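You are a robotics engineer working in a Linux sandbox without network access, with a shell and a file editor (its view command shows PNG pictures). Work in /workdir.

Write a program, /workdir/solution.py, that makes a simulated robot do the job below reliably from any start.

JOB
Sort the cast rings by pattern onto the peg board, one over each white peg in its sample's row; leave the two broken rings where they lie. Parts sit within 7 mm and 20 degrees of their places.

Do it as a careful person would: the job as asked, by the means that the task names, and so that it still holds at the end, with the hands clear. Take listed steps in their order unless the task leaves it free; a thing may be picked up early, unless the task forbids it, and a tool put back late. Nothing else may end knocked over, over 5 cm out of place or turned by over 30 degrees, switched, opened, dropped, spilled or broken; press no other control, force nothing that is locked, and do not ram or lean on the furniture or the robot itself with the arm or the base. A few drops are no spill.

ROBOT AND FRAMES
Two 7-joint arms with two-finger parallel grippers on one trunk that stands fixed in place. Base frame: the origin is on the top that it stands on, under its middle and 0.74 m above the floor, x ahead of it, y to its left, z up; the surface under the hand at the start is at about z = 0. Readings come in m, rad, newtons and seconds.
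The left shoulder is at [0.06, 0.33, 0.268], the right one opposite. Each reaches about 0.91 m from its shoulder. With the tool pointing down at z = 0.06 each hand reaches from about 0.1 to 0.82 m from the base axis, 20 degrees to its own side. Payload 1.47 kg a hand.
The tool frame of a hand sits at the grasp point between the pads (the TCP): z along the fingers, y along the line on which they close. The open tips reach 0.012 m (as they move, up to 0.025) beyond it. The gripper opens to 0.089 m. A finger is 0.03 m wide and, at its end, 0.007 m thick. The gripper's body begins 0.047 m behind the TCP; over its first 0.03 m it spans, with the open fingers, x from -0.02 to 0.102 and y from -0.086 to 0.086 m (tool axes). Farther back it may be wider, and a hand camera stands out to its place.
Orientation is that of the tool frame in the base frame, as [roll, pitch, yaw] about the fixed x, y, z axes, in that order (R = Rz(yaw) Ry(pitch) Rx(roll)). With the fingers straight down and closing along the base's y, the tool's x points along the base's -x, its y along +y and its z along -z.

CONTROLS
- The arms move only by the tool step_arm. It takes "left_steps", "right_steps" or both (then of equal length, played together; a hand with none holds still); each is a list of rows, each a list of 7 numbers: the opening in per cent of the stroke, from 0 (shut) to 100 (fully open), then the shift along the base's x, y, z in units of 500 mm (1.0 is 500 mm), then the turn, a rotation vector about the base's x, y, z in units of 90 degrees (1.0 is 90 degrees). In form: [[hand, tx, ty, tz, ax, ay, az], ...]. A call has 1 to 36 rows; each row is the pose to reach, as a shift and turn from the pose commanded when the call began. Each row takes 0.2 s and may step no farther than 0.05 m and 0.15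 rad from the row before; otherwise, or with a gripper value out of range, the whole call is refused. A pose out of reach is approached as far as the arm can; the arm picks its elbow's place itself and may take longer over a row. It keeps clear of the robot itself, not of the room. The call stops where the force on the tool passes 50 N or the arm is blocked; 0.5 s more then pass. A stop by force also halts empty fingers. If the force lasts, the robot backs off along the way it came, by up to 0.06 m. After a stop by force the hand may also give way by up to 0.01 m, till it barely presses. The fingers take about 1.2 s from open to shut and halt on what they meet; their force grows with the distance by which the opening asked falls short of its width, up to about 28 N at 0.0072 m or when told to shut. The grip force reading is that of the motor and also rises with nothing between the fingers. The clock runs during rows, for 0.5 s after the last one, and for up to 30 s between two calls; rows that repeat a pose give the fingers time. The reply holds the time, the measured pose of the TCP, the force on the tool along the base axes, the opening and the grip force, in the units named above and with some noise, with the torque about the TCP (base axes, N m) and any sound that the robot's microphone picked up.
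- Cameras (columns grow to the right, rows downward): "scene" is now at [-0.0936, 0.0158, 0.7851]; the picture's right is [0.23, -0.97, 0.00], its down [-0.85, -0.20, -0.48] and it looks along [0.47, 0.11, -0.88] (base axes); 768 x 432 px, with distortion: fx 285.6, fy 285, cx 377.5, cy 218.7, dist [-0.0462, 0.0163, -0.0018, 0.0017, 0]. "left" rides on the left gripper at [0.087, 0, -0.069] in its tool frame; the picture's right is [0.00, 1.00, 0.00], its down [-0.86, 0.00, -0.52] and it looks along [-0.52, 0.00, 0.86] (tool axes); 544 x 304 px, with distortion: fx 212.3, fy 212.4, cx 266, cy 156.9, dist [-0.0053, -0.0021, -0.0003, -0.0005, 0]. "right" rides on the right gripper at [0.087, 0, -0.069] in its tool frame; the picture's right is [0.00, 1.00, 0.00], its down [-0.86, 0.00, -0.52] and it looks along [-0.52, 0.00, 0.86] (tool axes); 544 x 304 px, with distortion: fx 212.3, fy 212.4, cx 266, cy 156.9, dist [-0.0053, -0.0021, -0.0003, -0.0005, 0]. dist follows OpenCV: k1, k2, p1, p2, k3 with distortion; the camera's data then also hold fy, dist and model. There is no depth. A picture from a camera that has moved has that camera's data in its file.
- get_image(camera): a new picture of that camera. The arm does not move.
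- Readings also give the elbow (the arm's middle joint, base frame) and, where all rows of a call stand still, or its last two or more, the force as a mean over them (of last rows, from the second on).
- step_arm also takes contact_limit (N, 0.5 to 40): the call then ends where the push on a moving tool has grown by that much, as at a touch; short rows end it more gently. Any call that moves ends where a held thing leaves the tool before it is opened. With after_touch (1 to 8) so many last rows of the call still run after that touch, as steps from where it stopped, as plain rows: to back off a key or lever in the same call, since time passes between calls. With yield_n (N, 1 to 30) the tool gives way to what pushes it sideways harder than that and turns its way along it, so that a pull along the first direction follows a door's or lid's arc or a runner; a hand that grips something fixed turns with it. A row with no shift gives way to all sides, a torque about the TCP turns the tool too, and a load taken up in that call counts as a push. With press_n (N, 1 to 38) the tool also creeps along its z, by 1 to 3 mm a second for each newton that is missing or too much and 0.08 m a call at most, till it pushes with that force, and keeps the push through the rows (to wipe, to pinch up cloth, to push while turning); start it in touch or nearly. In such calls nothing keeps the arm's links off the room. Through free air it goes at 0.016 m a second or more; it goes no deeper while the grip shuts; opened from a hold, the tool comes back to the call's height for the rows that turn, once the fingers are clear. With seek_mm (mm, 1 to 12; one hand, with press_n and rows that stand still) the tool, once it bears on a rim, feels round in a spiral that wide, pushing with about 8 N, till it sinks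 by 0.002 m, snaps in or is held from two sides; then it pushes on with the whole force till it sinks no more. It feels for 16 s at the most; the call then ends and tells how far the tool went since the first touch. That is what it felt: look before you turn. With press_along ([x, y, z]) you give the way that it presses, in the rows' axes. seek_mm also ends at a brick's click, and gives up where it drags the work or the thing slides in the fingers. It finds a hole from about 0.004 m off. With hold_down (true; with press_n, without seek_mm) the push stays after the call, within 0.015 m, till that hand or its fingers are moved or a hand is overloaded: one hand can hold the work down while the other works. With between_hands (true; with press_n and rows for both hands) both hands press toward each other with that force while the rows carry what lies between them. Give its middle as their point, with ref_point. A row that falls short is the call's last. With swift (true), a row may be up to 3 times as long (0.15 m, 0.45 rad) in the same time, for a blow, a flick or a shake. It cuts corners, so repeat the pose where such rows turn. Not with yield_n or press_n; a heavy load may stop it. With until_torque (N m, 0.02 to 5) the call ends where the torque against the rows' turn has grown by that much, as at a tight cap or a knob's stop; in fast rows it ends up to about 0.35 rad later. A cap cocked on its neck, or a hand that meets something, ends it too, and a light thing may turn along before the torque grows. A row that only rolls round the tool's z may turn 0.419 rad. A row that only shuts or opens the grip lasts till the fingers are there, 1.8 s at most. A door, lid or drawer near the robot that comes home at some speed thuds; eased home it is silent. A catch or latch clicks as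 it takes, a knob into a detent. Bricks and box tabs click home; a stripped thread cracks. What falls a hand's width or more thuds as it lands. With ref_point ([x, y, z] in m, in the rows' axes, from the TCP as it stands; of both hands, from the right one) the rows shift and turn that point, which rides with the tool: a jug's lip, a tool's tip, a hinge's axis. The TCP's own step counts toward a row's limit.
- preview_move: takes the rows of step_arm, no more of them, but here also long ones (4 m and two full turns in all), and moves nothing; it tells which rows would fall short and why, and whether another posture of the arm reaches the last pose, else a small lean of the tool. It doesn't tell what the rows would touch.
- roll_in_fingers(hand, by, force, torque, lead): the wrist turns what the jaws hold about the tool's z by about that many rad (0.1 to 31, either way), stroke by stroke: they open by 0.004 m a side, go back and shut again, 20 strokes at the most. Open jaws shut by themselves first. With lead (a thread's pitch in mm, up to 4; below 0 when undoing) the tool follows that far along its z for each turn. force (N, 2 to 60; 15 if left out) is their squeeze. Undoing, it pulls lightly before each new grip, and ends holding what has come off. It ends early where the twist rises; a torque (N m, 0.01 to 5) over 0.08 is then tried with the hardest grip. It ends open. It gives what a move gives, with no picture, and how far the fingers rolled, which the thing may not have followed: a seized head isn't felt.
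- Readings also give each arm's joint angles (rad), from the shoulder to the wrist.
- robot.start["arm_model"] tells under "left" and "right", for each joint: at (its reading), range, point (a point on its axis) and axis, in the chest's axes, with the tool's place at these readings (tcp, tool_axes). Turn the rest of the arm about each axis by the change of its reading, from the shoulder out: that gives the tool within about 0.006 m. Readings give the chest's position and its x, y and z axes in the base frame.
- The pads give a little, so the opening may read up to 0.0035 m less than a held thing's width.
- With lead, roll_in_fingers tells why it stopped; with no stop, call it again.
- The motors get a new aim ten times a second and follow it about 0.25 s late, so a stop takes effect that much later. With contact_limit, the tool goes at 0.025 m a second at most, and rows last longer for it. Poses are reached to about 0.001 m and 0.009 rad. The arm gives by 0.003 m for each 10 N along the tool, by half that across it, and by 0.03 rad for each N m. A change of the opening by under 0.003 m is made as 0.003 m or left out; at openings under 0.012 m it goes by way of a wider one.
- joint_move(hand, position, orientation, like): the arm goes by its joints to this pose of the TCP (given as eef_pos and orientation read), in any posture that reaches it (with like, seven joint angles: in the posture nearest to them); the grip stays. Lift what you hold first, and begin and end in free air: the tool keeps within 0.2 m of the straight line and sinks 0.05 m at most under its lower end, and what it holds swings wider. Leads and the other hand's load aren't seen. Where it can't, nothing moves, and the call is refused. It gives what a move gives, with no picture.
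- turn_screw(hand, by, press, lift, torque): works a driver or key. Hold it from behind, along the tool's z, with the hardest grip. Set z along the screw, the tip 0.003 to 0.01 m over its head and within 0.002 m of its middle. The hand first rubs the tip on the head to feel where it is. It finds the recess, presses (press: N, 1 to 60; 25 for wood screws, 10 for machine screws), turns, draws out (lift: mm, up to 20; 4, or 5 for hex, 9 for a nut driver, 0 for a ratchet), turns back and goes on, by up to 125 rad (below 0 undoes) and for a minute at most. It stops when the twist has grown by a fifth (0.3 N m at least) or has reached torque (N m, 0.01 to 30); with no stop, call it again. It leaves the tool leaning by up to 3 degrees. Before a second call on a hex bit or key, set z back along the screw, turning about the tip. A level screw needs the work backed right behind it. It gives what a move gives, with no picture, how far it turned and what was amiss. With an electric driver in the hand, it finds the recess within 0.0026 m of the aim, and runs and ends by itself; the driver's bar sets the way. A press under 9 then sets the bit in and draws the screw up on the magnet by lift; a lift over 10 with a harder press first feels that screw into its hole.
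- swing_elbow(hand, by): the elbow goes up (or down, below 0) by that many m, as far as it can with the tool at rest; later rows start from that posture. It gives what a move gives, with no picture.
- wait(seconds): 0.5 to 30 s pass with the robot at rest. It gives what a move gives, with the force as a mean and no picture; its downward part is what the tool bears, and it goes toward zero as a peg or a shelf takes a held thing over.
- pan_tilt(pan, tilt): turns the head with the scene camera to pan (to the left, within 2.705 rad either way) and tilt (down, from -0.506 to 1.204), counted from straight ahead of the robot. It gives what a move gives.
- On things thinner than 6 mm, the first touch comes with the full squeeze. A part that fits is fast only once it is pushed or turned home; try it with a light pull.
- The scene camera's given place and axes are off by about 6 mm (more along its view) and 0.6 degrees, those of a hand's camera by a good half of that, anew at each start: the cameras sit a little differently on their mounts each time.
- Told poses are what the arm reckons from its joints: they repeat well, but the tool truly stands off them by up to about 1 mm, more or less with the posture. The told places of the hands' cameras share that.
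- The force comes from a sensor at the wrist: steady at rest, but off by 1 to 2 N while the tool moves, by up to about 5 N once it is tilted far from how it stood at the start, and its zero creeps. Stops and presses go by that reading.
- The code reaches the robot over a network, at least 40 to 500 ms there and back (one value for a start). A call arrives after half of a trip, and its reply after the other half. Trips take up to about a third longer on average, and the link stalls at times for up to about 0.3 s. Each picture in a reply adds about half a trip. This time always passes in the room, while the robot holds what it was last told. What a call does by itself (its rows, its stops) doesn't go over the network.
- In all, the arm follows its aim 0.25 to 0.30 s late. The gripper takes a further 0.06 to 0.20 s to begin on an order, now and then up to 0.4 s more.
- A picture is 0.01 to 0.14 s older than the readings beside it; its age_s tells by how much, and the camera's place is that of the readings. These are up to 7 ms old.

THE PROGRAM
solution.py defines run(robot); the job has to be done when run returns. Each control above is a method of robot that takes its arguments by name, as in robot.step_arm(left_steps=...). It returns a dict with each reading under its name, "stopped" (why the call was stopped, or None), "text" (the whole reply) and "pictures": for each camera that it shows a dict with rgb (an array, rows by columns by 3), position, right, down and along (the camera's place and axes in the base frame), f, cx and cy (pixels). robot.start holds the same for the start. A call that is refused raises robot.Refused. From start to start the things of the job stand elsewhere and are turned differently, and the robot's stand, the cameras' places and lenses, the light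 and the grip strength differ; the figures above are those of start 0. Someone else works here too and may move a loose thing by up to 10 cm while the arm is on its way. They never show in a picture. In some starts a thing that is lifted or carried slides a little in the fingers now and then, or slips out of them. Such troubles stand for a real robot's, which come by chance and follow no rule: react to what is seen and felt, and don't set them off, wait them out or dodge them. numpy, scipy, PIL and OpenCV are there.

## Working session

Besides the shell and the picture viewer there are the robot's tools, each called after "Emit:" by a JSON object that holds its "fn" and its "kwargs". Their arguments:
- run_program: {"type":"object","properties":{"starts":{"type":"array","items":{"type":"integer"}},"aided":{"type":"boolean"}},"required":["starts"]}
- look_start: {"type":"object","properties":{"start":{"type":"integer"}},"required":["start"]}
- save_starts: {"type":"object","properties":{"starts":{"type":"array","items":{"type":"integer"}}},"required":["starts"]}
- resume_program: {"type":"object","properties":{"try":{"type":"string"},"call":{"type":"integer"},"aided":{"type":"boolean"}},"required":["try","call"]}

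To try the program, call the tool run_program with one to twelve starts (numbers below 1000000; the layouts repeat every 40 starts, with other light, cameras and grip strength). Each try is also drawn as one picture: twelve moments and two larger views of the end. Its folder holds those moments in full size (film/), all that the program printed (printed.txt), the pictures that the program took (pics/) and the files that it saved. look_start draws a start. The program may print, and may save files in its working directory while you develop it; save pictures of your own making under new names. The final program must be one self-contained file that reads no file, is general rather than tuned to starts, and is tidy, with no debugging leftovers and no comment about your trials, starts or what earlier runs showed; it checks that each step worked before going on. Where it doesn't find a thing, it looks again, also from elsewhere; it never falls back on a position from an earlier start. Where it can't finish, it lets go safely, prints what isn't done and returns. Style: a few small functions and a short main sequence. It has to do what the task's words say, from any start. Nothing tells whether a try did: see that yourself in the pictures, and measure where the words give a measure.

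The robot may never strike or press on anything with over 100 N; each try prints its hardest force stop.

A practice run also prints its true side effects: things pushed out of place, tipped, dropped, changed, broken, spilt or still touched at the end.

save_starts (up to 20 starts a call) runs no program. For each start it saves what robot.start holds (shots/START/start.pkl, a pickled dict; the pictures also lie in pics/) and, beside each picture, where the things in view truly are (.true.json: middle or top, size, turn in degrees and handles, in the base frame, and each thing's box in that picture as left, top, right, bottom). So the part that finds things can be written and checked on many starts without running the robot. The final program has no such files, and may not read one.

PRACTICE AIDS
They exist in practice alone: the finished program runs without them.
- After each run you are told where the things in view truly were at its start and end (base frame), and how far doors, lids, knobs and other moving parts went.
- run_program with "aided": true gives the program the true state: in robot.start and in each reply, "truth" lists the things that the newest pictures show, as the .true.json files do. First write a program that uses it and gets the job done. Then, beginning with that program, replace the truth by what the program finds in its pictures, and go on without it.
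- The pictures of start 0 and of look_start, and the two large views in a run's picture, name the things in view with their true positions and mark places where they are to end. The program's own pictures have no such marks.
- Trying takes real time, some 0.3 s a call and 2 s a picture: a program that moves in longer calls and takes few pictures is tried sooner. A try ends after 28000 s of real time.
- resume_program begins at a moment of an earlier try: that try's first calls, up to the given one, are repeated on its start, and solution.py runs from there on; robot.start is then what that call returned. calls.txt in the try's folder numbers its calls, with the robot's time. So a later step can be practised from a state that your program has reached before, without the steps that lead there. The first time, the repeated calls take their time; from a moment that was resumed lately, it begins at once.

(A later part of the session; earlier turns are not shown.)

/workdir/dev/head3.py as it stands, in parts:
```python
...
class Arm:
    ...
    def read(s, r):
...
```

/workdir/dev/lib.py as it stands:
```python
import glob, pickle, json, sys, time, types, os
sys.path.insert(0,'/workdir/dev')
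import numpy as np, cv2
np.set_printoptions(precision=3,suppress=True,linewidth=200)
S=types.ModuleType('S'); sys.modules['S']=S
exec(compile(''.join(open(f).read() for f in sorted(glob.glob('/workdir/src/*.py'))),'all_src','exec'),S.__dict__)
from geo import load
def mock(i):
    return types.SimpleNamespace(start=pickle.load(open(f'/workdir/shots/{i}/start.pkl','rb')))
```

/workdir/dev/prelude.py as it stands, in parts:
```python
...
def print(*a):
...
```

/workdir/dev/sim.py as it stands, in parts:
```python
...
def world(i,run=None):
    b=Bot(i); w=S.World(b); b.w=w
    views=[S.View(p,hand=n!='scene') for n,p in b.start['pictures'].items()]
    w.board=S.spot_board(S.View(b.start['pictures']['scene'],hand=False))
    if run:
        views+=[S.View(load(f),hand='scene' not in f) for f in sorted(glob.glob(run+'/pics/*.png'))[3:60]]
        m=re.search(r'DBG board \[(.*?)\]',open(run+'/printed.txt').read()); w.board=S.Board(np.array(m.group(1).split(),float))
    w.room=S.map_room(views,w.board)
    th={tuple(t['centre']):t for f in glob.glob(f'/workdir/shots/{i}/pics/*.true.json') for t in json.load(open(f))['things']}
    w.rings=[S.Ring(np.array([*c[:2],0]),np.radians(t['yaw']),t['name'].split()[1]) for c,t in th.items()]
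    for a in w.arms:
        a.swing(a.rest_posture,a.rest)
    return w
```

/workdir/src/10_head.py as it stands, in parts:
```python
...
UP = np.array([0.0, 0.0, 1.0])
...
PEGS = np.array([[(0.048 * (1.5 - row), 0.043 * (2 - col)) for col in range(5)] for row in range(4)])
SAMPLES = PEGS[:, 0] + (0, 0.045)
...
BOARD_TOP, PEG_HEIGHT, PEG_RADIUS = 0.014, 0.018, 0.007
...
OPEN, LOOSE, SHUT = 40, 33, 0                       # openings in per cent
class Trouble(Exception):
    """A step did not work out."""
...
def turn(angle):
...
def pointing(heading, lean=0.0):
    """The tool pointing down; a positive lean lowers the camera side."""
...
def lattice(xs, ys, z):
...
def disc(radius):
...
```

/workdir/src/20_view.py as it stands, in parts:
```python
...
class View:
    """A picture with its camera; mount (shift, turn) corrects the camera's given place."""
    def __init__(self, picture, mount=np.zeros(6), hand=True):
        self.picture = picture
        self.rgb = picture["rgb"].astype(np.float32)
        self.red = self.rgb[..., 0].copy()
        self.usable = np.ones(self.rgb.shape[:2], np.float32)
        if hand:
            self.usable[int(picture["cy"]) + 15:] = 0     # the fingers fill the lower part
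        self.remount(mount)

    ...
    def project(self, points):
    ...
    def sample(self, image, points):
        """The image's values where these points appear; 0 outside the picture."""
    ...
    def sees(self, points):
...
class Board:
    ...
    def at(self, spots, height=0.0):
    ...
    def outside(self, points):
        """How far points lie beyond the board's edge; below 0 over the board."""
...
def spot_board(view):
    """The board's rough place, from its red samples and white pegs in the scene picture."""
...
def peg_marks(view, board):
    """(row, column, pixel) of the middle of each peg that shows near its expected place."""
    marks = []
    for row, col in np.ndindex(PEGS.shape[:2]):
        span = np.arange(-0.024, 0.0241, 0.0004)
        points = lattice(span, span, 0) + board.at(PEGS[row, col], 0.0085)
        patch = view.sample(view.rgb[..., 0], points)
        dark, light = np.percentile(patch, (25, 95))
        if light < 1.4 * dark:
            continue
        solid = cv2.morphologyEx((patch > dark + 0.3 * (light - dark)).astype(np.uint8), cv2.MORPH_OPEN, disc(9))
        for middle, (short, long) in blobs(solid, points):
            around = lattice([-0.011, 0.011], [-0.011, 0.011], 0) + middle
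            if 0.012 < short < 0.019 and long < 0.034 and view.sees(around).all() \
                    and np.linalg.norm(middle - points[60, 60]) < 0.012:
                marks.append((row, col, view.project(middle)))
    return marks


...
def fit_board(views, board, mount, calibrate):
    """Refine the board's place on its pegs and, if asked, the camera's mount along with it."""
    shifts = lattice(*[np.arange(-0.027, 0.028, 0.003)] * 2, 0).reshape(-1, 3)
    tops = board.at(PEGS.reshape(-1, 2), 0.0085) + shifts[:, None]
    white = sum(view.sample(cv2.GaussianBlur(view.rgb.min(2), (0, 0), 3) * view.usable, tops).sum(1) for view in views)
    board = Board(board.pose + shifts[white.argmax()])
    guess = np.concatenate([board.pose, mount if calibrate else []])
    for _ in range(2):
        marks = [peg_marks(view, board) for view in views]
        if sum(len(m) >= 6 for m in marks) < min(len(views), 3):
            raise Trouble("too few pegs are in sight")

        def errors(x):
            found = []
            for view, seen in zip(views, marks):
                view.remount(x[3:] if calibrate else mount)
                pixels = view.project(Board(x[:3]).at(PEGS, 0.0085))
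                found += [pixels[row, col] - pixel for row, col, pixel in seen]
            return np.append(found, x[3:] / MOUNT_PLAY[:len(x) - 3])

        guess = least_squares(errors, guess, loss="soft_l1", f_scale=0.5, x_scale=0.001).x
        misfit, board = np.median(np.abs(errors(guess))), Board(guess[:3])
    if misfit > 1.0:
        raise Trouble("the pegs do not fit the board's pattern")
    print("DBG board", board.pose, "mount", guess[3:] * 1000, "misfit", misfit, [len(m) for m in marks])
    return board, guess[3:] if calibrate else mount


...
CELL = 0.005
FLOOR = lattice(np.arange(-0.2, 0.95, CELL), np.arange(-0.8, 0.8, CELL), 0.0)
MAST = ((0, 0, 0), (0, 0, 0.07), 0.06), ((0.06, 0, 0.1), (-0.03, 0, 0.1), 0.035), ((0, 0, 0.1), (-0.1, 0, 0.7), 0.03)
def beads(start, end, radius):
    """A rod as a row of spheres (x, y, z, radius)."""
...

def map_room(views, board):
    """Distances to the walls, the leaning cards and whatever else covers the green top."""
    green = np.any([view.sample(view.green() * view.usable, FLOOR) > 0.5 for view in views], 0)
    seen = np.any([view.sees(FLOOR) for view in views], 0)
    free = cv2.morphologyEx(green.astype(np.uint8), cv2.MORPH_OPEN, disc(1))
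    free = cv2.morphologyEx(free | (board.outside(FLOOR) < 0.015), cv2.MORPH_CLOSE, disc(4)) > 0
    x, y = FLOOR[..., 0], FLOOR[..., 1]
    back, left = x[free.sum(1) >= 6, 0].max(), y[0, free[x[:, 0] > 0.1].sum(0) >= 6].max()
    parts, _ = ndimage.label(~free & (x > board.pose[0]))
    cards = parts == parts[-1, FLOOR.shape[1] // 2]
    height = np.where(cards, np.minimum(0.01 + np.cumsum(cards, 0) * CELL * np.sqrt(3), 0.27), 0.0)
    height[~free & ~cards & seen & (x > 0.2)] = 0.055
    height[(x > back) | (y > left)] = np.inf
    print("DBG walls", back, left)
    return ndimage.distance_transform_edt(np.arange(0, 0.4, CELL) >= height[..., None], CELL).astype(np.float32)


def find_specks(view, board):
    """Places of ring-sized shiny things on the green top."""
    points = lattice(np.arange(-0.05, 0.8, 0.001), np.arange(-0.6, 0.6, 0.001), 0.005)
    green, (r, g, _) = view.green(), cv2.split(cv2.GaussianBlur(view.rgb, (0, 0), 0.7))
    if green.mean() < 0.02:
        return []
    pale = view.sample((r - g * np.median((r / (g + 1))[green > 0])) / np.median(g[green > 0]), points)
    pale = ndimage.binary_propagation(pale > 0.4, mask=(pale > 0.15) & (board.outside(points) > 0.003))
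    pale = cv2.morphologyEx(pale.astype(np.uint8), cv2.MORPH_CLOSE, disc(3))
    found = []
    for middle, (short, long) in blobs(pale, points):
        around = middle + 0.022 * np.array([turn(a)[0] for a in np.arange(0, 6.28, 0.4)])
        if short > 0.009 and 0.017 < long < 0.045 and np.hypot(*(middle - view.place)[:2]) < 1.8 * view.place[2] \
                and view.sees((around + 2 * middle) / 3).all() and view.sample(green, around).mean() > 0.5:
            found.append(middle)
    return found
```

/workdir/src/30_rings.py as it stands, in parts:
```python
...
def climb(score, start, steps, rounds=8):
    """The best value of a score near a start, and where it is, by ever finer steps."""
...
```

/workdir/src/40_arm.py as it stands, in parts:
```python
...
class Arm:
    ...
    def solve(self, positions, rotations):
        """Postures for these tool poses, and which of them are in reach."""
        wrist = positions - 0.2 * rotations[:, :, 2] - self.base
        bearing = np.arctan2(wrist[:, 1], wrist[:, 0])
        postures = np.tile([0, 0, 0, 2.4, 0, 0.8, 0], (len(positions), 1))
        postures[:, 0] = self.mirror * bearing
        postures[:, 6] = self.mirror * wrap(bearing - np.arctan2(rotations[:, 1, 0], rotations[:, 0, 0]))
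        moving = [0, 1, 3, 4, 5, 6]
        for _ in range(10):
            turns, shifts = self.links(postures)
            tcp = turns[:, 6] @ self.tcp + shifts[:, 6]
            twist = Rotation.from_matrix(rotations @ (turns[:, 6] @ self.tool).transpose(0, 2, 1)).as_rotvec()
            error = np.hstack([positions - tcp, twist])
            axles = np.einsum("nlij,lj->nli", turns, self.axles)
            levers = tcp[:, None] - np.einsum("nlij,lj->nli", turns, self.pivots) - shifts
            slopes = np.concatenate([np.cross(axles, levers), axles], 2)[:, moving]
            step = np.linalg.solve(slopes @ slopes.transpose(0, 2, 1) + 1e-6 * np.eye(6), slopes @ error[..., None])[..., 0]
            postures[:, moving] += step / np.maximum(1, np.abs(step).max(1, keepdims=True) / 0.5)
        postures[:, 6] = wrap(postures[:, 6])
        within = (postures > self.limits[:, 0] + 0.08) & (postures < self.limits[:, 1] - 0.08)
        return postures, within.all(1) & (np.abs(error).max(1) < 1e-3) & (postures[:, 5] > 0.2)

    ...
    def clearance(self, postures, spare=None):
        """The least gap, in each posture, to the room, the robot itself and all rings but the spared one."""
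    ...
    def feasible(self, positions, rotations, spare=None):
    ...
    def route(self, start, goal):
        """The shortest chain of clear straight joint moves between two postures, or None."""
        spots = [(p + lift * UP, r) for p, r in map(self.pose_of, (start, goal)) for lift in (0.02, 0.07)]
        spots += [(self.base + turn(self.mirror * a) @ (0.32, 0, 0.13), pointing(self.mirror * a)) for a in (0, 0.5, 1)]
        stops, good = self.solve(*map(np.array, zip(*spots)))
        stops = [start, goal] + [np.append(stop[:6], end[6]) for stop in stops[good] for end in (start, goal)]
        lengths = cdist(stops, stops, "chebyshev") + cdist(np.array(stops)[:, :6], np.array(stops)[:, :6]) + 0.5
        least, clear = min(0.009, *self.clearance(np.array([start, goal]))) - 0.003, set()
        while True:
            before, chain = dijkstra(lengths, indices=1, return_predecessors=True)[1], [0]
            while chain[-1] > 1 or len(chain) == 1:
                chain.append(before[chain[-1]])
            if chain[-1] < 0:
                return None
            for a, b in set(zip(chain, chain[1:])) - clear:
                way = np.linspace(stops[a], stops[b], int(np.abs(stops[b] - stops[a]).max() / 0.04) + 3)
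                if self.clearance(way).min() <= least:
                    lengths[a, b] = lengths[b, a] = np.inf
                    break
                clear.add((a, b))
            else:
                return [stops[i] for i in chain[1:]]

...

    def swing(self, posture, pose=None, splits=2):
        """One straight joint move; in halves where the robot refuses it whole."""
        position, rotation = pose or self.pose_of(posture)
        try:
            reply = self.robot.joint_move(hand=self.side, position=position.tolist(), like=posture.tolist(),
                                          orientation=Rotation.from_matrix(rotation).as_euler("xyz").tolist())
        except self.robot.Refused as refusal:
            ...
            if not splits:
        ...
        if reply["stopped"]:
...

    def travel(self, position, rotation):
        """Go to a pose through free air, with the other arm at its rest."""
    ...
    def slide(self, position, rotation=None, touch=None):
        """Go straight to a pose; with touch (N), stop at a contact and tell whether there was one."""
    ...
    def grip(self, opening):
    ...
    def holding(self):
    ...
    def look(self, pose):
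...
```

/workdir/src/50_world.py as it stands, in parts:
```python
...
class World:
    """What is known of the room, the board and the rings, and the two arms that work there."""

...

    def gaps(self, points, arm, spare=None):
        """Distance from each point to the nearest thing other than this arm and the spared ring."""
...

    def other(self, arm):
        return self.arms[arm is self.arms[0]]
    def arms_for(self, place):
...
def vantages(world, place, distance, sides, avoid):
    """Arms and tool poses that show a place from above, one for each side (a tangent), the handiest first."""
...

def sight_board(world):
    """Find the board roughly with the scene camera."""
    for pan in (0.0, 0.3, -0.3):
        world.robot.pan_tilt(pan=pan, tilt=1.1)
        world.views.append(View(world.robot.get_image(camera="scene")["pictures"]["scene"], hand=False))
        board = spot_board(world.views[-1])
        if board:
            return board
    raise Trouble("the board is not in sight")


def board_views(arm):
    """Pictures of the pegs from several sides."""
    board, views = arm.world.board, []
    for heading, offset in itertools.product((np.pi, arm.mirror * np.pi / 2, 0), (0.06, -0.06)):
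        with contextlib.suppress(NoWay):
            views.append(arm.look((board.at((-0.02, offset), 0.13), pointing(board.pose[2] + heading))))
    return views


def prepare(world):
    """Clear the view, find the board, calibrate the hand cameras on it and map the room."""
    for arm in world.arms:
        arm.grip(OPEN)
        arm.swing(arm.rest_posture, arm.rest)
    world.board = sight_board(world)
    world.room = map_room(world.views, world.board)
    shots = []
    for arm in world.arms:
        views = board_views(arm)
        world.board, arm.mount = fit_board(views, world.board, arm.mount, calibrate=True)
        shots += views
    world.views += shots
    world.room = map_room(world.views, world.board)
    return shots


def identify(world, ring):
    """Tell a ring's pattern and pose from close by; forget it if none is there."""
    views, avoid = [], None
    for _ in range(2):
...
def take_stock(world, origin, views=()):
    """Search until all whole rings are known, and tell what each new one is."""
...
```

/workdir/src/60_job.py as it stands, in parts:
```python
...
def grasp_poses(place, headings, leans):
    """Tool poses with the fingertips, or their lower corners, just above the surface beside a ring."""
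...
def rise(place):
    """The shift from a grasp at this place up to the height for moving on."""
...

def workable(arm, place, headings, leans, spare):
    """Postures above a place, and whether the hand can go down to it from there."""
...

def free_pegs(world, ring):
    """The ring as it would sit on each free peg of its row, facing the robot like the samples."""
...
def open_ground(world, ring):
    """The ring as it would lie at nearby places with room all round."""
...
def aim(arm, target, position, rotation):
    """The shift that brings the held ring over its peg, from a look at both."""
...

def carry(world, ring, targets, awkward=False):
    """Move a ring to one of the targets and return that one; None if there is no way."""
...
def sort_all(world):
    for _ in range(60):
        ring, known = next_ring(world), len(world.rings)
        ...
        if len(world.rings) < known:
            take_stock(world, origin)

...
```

View /workdir/dev/v1.png

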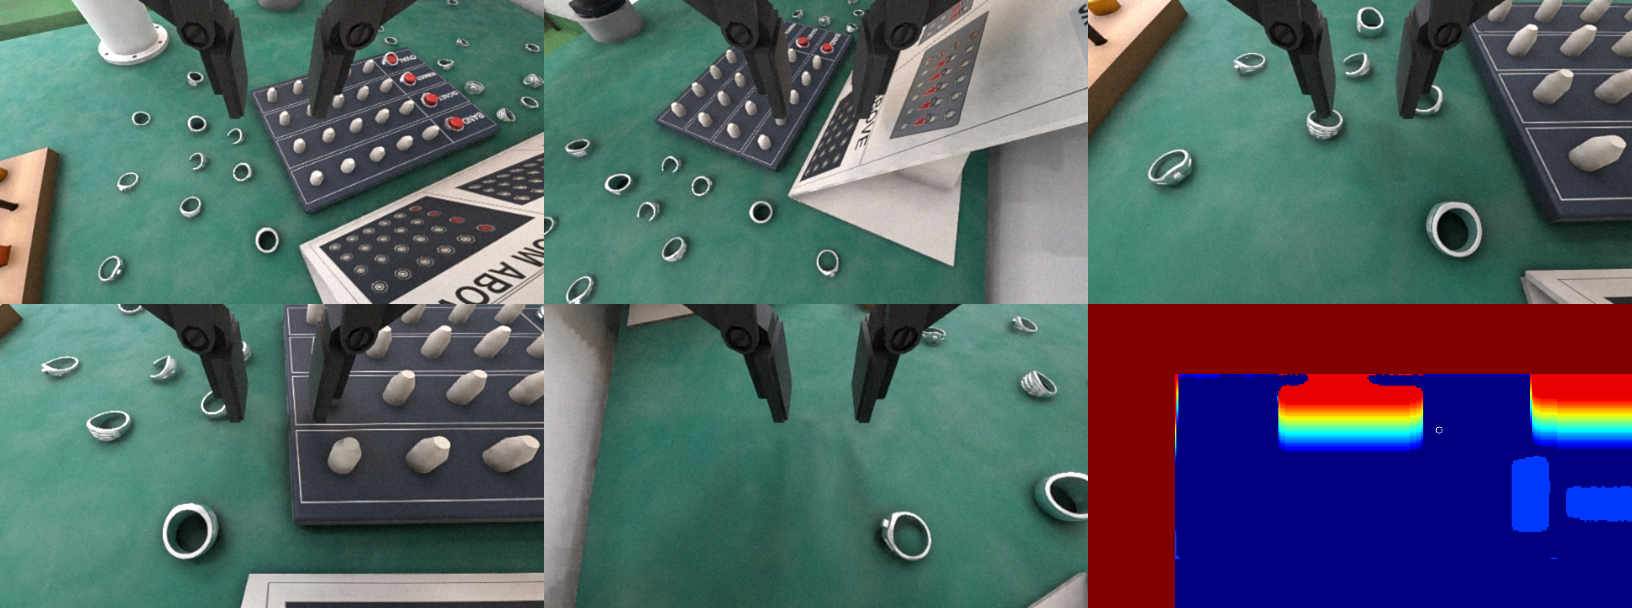

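```bash
cd /workdir && python - <<'E'
def sub(p,a,b):
    s=open(p).read(); assert a in s,(p,a); open(p,'w').write(s.replace(a,b))
def cut(p,a,b,new):
    s=open(p).read(); i=s.index(a); j=s.index(b,i) if b else len(s); open(p,'w').write(s[:i]+new+s[j:])
V='src/20_view.py'; A='src/40_arm.py'; W='src/50_world.py'; J='src/60_job.py'
cut(V,'def map_room','def find_specks','''def free_ground(view, board):
    """Where a picture shows the green top, the board or things as small as rings."""
    green = (view.sample(view.green() * view.usable, FLOOR) > 0.5).astype(np.uint8)
    free = cv2.morphologyEx(green, cv2.MORPH_OPEN, disc(1)) | (board.outside(FLOOR) < 0.015)
    return cv2.erode(cv2.morphologyEx(free, cv2.MORPH_CLOSE, np.ones((9, 9))), disc(1 if view.hand else 3)) > 0


def map_room(views, board):
    """Distances to the walls, the leaning cards and whatever else covers the green top."""
    free = np.any([free_ground(view, board) for view in views], 0) | (board.outside(FLOOR) < 0.02)
    free = ndimage.binary_closing(free, np.ones((7, 7)))
    seen = np.any([view.sees(FLOOR) for view in views], 0)
    x, y = FLOOR[..., 0], FLOOR[..., 1]
    back, left = x[free.sum(1) >= 6, 0].max(), y[0, free[x[:, 0] > 0.1].sum(0) >= 6].max()
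    parts, _ = ndimage.label(~free & (x > board.pose[0]))
    cards = parts == parts[-1, FLOOR.shape[1] // 2]
    height = np.where(cards, np.minimum(0.01 + np.cumsum(cards, 0) * CELL * np.sqrt(3), 0.27), 0.0)
    height[~free & ~cards & seen & (x > 0.2)] = 0.055
    height[(x > back) | (y > left)] = np.inf
    print("DBG walls", back, left)
    return ndimage.distance_transform_edt(np.arange(0, 0.4, CELL) >= height[..., None], CELL).astype(np.float32)


''')
sub(V,"        self.picture = picture\n","        self.picture, self.hand = picture, hand\n")
sub(V,'''    """(row, column, pixel) of the middle of each peg that shows near its expected place."""
    marks = []
''','''    """The pixel at the middle of each peg (row, column) that shows near its expected place."""
    marks = {}
''')
sub(V,"marks.append((row, col, view.project(middle)))","marks[row, col] = view.project(middle)")
sub(V,"found += [pixels[row, col] - pixel for row, col, pixel in seen]","found += [pixels[peg] - pixel for peg, pixel in seen.items()]")
sub(V,"< min(len(views), 3):","< 3:")
sub(V,'''    shifts = lattice(*[np.arange(-0.027''','''    shifts = lattice(*[np.arange(-0.027''')
cut(W,'    def gaps','    def other','''    def gaps(self, points, arm, ring=None):
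        """Distance from each point to all but this arm: at work on a ring, or else well above rings and pegs."""
        cells = (points - FLOOR[0, 0]) / CELL
        gaps = ndimage.map_coordinates(self.room, np.moveaxis(cells, -1, 0), order=1, mode="nearest") - CELL / 2
        low, high = (0, BOARD_TOP) if ring else (0.02, BOARD_TOP + PEG_HEIGHT + 0.005)
        beside = self.board.outside(points) - (0.002 if ring else 0.008)
        gaps = np.min([gaps, points[..., 2] - low, np.maximum(beside, points[..., 2] - high)], 0)
        other = self.other(arm)
        spheres = [np.column_stack([other.spheres(other.rest_posture[None])[0], other.beads[:, 3] + 0.02])]
        spheres += [beads(*rod) for rod in MAST] + [beads(a.base, a.base + 0.12 * UP, 0.052) for a in self.arms]
        if ring:
            spheres += [(*peg, PEG_RADIUS + 0.001) for peg in self.board.at(np.vstack([*PEGS, SAMPLES]), 0.011)]
            spheres += [(*near.place + 0.007 * UP, 0.0135) for near in self.rings if near is not ring]
        spheres = np.vstack(spheres)
        return np.minimum(gaps, (cdist(points.reshape(-1, 3), spheres[:, :3]) - spheres[:, 3]).min(1).reshape(gaps.shape))

''')
cut(W,'def sight_board','def identify','''def sight_board(world):
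    """Find the board roughly with the scene camera."""
    for pan in (0.0, 0.3, -0.3):
        world.robot.pan_tilt(pan=pan, tilt=1.1)
        world.views.append(View(world.robot.get_image(camera="scene")["pictures"]["scene"], hand=False))
        board = spot_board(world.views[-1])
        if board:
            return board
    raise Trouble("the board is not in sight")


def board_views(arm):
    """Pictures of the pegs from several sides."""
    board, views = arm.world.board, []
    for heading, offset in itertools.product((np.pi, arm.mirror * np.pi / 2, 0), (0.06, -0.06)):
        with contextlib.suppress(NoWay):
            views.append(arm.look((board.at((-0.02, offset), 0.13), pointing(board.pose[2] + heading))))
    arm.world.views += views
    return views


def prepare(world):
    """Clear the view, find the board, calibrate the hand cameras on it and map the room."""
    for arm in world.arms:
        arm.grip(OPEN)
        arm.swing(arm.rest_posture, arm.rest)
    world.board = sight_board(world)
    world.room = map_room(world.views, world.board)
    shots, poses = [], []
    for arm in world.arms:
        views = board_views(arm)
        world.board, arm.mount = fit_board(views, world.board, arm.mount, calibrate=True)
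        shots, poses = shots + views, poses + [world.board.pose]
    world.board = Board(np.mean(poses, 0))
    world.room = map_room(world.views, world.board)
    return shots


def refind_board(world):
    """Measure the board anew, in case it has been moved, and take the rings on its pegs along."""
    for arm in world.arms:
        arm.travel(*arm.rest)
    world.board = sight_board(world)
    arm = world.arms_for(world.board.at((0, 0)))[0]
    views = board_views(arm)
    world.board = fit_board(views, world.board, arm.mount, calibrate=False)[0]
    for ring in world.rings:
        if ring.peg:
            ring.place, ring.head = world.board.at(PEGS[ring.peg]), world.board.pose[2] + np.pi
    return views


''')
sub(A,"within = (postures > self.limits[:, 0] + 0.08) & (postures < self.limits[:, 1] - 0.08)\n        return postures, within.all(1) & (np.abs(error).max(1) < 1e-3) & (postures[:, 5] > 0.2)",
"within = ((postures > self.limits[:, 0] + 0.08) & (postures < self.limits[:, 1] - 0.08)).all(1)\n        return postures, within & (np.abs(error).max(1) < 1e-3) & (postures[:, 5] > 0.2) & (postures[:, 1] > -1)")
s=open(A).read().replace('spare','ring').replace('and all rings but the ringd one','and the rings'); s=s.replace("splits=2","splits=1").replace("/ 0.04) + 3","/ 0.03) + 3"); open(A,'w').write(s)
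cut(J,'def workable','def free_pegs','''def peek(headings):
    """The shift from above a peg to where the camera sees both it and the held ring."""
    return turn(headings) @ (-0.025, 0.0215, 0)


def workable(arm, spot, headings, leans, ring):
    """Postures on arriving above a spot, and whether the hand can go down to it from there."""
    positions, rotations = grasp_poses(spot.place, headings, leans)
    good = arm.feasible(positions + 0.002 * UP, rotations, ring)[1]
    for aside in (0, peek(headings)) if spot.peg and spot is not ring else (0,):
        postures, clear = arm.feasible(positions + rise(spot.place) + aside, rotations)
        good &= clear
    return postures, good


def plans(world, ring, targets, awkward):
    """Ways (arm, turn from the head, lean, target) to carry a ring to one of the targets, the easiest first."""
    twists, leans = np.radians(np.arange(0, 360, 15)), (0, 0.2, -0.2, 0.4, -0.4, 0.55, -0.55) if awkward else (0.0,)
    twists, leans = (a.ravel() for a in np.meshgrid(twists, leans))
    askew = np.abs(np.sin(4 * twists)) + np.abs(np.sin(twists)) / 4 if ring.kind == "band" else 2 * np.abs(np.sin(twists))
    costs = askew + 4 * np.abs(leans)
    for arm in world.arms_for(ring.place):
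        above, good = workable(arm, ring, ring.head + twists, leans, ring)
        ways = [way for way in np.argsort(costs) if good[way] and (awkward or askew[way] < 0.6)][:8]
        found = []
        for target in targets if ways else []:
            over, good = workable(arm, target, target.head + twists[ways], leans[ways], ring)
            efforts = costs[ways] + 0.1 * np.abs(over - above[ways]).max(1) + 3 * np.linalg.norm(target.place - ring.place)
            found += [(efforts[i], ways[i], over[i], target) for i in np.flatnonzero(good)]
        for _, way, end, target in sorted(found, key=lambda plan: plan[0])[:5]:
            if arm.route(above[way], end):
                yield arm, twists[way], leans[way], target


''')
cut(J,'def aim','def carry','''def aim(arm, target, twist):
    """The shift that brings the held ring over its peg, from a look at both."""
    position, rotation = grasp_poses(target.place, target.head + twist, 0.0)
    aside, board = rise(target.place) + peek(target.head + twist), arm.world.board
    view = arm.look((position + aside, rotation))
    held = target.pose() + (*aside, 0)
    score, pose = climb(functools.partial(likeness, [view], target.kind), held, (0.001, 0.001, 0, 0.1))
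    mark = peg_marks(view, board).get(target.peg)
    if mark is None:
        raise Trouble("the peg is not where it was")
    peg = board.at(PEGS[target.peg], 0.0085)
    shift = np.append(least_squares(lambda xy: view.project(peg + (*xy, 0)) - mark, np.zeros(2)).x, 0)
    print("DBG held", target.peg, round(score, 2), (pose - held) * (1000, 1000, 1000, 57), "peg", shift * 1000, "w", arm.width)
    if np.linalg.norm(shift) > 0.005:
        raise Trouble("the peg is not where it was")
    return shift


def put(arm, target, twist, lean):
    """Carry the held ring to its target, lower it, let go and rise."""
    if target.peg:
        target.place = target.place + aim(arm, target, twist)
    position, rotation = grasp_poses(target.place, target.head + twist, lean)
    (arm.slide if target.peg else arm.travel)(position + rise(target.place), rotation)
    if arm.holding() and arm.slide(position, touch=3) and arm.measured[2] > position[2] + 0.012:
        arm.slide(position + rise(target.place))
        raise Trouble("the ring met something on its way down")
    print("DBG put", (arm.measured - position) * 1000)
    if not arm.holding():
        raise Trouble("the ring slipped out")
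    arm.grip(LOOSE)
    arm.slide(position + rise(target.place))
    arm.grip(OPEN)
    arm.world.rings.append(target)


''')
sub(J,"            take_stock(world, origin)","            take_stock(world, origin, refind_board(world))")
sub(J,"for _ in range(60):","for _ in range(40):")
E
cat > dev/a.py <<'E'
from sim import *
for st,run in ((1,'runs/013_start1'),(3,'runs/013_start3'),(0,'runs/011_start0'),(9,'runs/011_start9')):
  w=world(st,run)
  for ring in w.rings:
    t=time.time(); plan=next(S.plans(w,ring,S.free_pegs(w,ring),False),None); tag='direct'
    if plan is None: plan=next(S.plans(w,ring,S.open_ground(w,ring),True),None); tag='reloc'
    v=next(S.vantages(w,ring.place+(0,0,0.006),0.115,(-0.37,0.37),None),None)
    if plan is None or v is None: print('none',ring,v is None); continue
    arm,tw,lean,tg=plan
    p,R=S.grasp_poses(ring.place,ring.head+tw,lean); p=p+S.rise(ring.place)
    q=arm.solve(p[None],R[None])[0][0]
    way=arm.route(arm.rest_posture,q)
    if tag=='reloc' or way is None or len(way)>1: print(tag,ring.kind,ring.place,arm.side,round(np.degrees(tw)),lean,tg.peg or tg.place,q,arm.clearance(q[None]),None if way is None else len(way),round(time.time()-t,2))
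E
python - <<'E'
p='/workdir/dev/sim.py'; s=open(p).read()
s=s.replace("sorted(glob.glob(run+'/pics/*.png'))[3:60]]","sorted(glob.glob(run+'/pics/*.png'),key=lambda f:int(os.path.basename(f).split('_')[0]))[3:28]]")
s=s.replace("open(run+'/printed.txt')","open(run+('/debug.txt' if os.path.exists(run+'/debug.txt') else '/printed.txt'))")
open(p,'w').write(s)
E
python dev/a.py
```

```text
DBG walls 0.7350000000000008 0.5350000000000013
none Ring(place=array([0.17 , 0.376, 0.   ]), head=np.float64(1.710422666954443), kind='band', peg=None, setbacks=0) True
direct signet [ 0.456 -0.375  0.   ] right 0 0.0 (1, 4) [-0.113  0.043  0.     2.498 -0.     0.601 -1.038] [0.013] 2 0.36
reloc signet [ 0.581 -0.234  0.   ] right 330 0.2 [ 0.48 -0.24  0.  ] [0.13  0.415 0.    1.961 0.276 0.808 1.261] [0.009] 1 0.63
reloc ribbed [ 0.265 -0.331  0.   ] right 0 -0.2 [ 0.3  -0.36  0.  ] [ 0.062 -0.562  0.     3.006 -0.119  0.879  2.747] [0.028] 1 0.66
DBG walls 0.6900000000000008 0.4750000000000012
reloc band [0.282 0.383 0.   ] left 180 0.2 [0.33 0.36 0.  ] [-0.161 -0.462  0.     2.945 -0.16   0.828 -0.514] [0.013] 1 0.79
direct band [0.133 0.07  0.   ] left 180 0.0 (0, 0) [ 1.297 -0.39   0.     2.933  0.     0.599  2.816] [0.01] None 0.59
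direct signet [ 0.539 -0.34   0.   ] right 0 0.0 (1, 4) [-0.021  0.264  0.     2.197  0.     0.681 -2.22 ] [0.021] 2 0.26
reloc signet [ 0.263 -0.355  0.   ] right 0 0.2 [ 0.3 -0.3  0. ] [-0.201 -0.575  0.     3.015  0.139  0.876  0.468] [0.028] 1 0.52
direct ribbed [0.173 0.042 0.   ] left 0 0.0 (2, 0) [ 1.197 -0.237  0.     2.804  0.     0.574  1.162] [0.027] 2 0.21
reloc ribbed [ 0.151 -0.285  0.   ] right 180 0.55 [ 0.3 -0.3  0. ] [ 0.391 -0.544  0.     3.009  0.033  1.225  0.039] [0.026] 1 0.52
direct oval [ 0.228 -0.306  0.   ] left 180 0.0 (3, 4) [1.313 0.813 0.    1.304 0.    1.025 1.714] [0.003] None 1.02
DBG walls 0.7250000000000008 0.5350000000000013
none Ring(place=array([0.152, 0.359, 0.   ]), head=np.float64(-1.5009831567151235), kind='band', peg=None, setbacks=0) True
reloc band [0.215 0.33  0.   ] left 0 0.4 [0.3 0.3 0. ] [-0.164 -0.544  0.     2.989  0.141  1.082  0.234] [0.028] 1 3.92
DBG walls 0.6350000000000007 0.5400000000000011
reloc band [0.268 0.333 0.   ] left 0 0.2 [0.3  0.36 0.  ] [-0.033 -0.528  0.     2.98   0.032  0.888  0.102] [0.028] 1 0.45
reloc band [0.044 0.219 0.   ] left 135 0.55 [0.3  0.21 0.  ] [ 1.534 -0.507  0.     2.987  0.096  1.207  0.113] [0.029] 1 0.47
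reloc band [0.456 0.248 0.   ] left 255 0.0 [0.42 0.27 0.  ] [ 0.204  0.059  0.     2.477 -0.     0.606  2.194] [0.016] 1 0.56
reloc signet [0.12  0.195 0.   ] left 0 -0.55 [0.12 0.06 0.  ] [ 0.626 -0.563  0.     3.035  0.387  1.134 -2.677] [0.029] 1 0.49
reloc signet [ 0.128 -0.217  0.   ] right 180 -0.55 [ 0.12 -0.09  0.  ] [ 0.569 -0.545  0.     3.018  0.293  1.17  -2.791] [0.026] 1 0.75
reloc ribbed [ 0.17 -0.37  0.  ] right 180 0.55 [ 0.3  -0.33  0.  ] [-0.331 -0.466  0.     2.958 -0.009  1.2   -0.011] [0.021] 2 0.52
reloc oval [ 0.142 -0.161  0.   ] right 0 -0.4 [ 0.12 -0.09  0.  ] [ 0.949 -0.408  0.     2.897  0.189  1.028 -2.844] [0.012] 1 0.63
```

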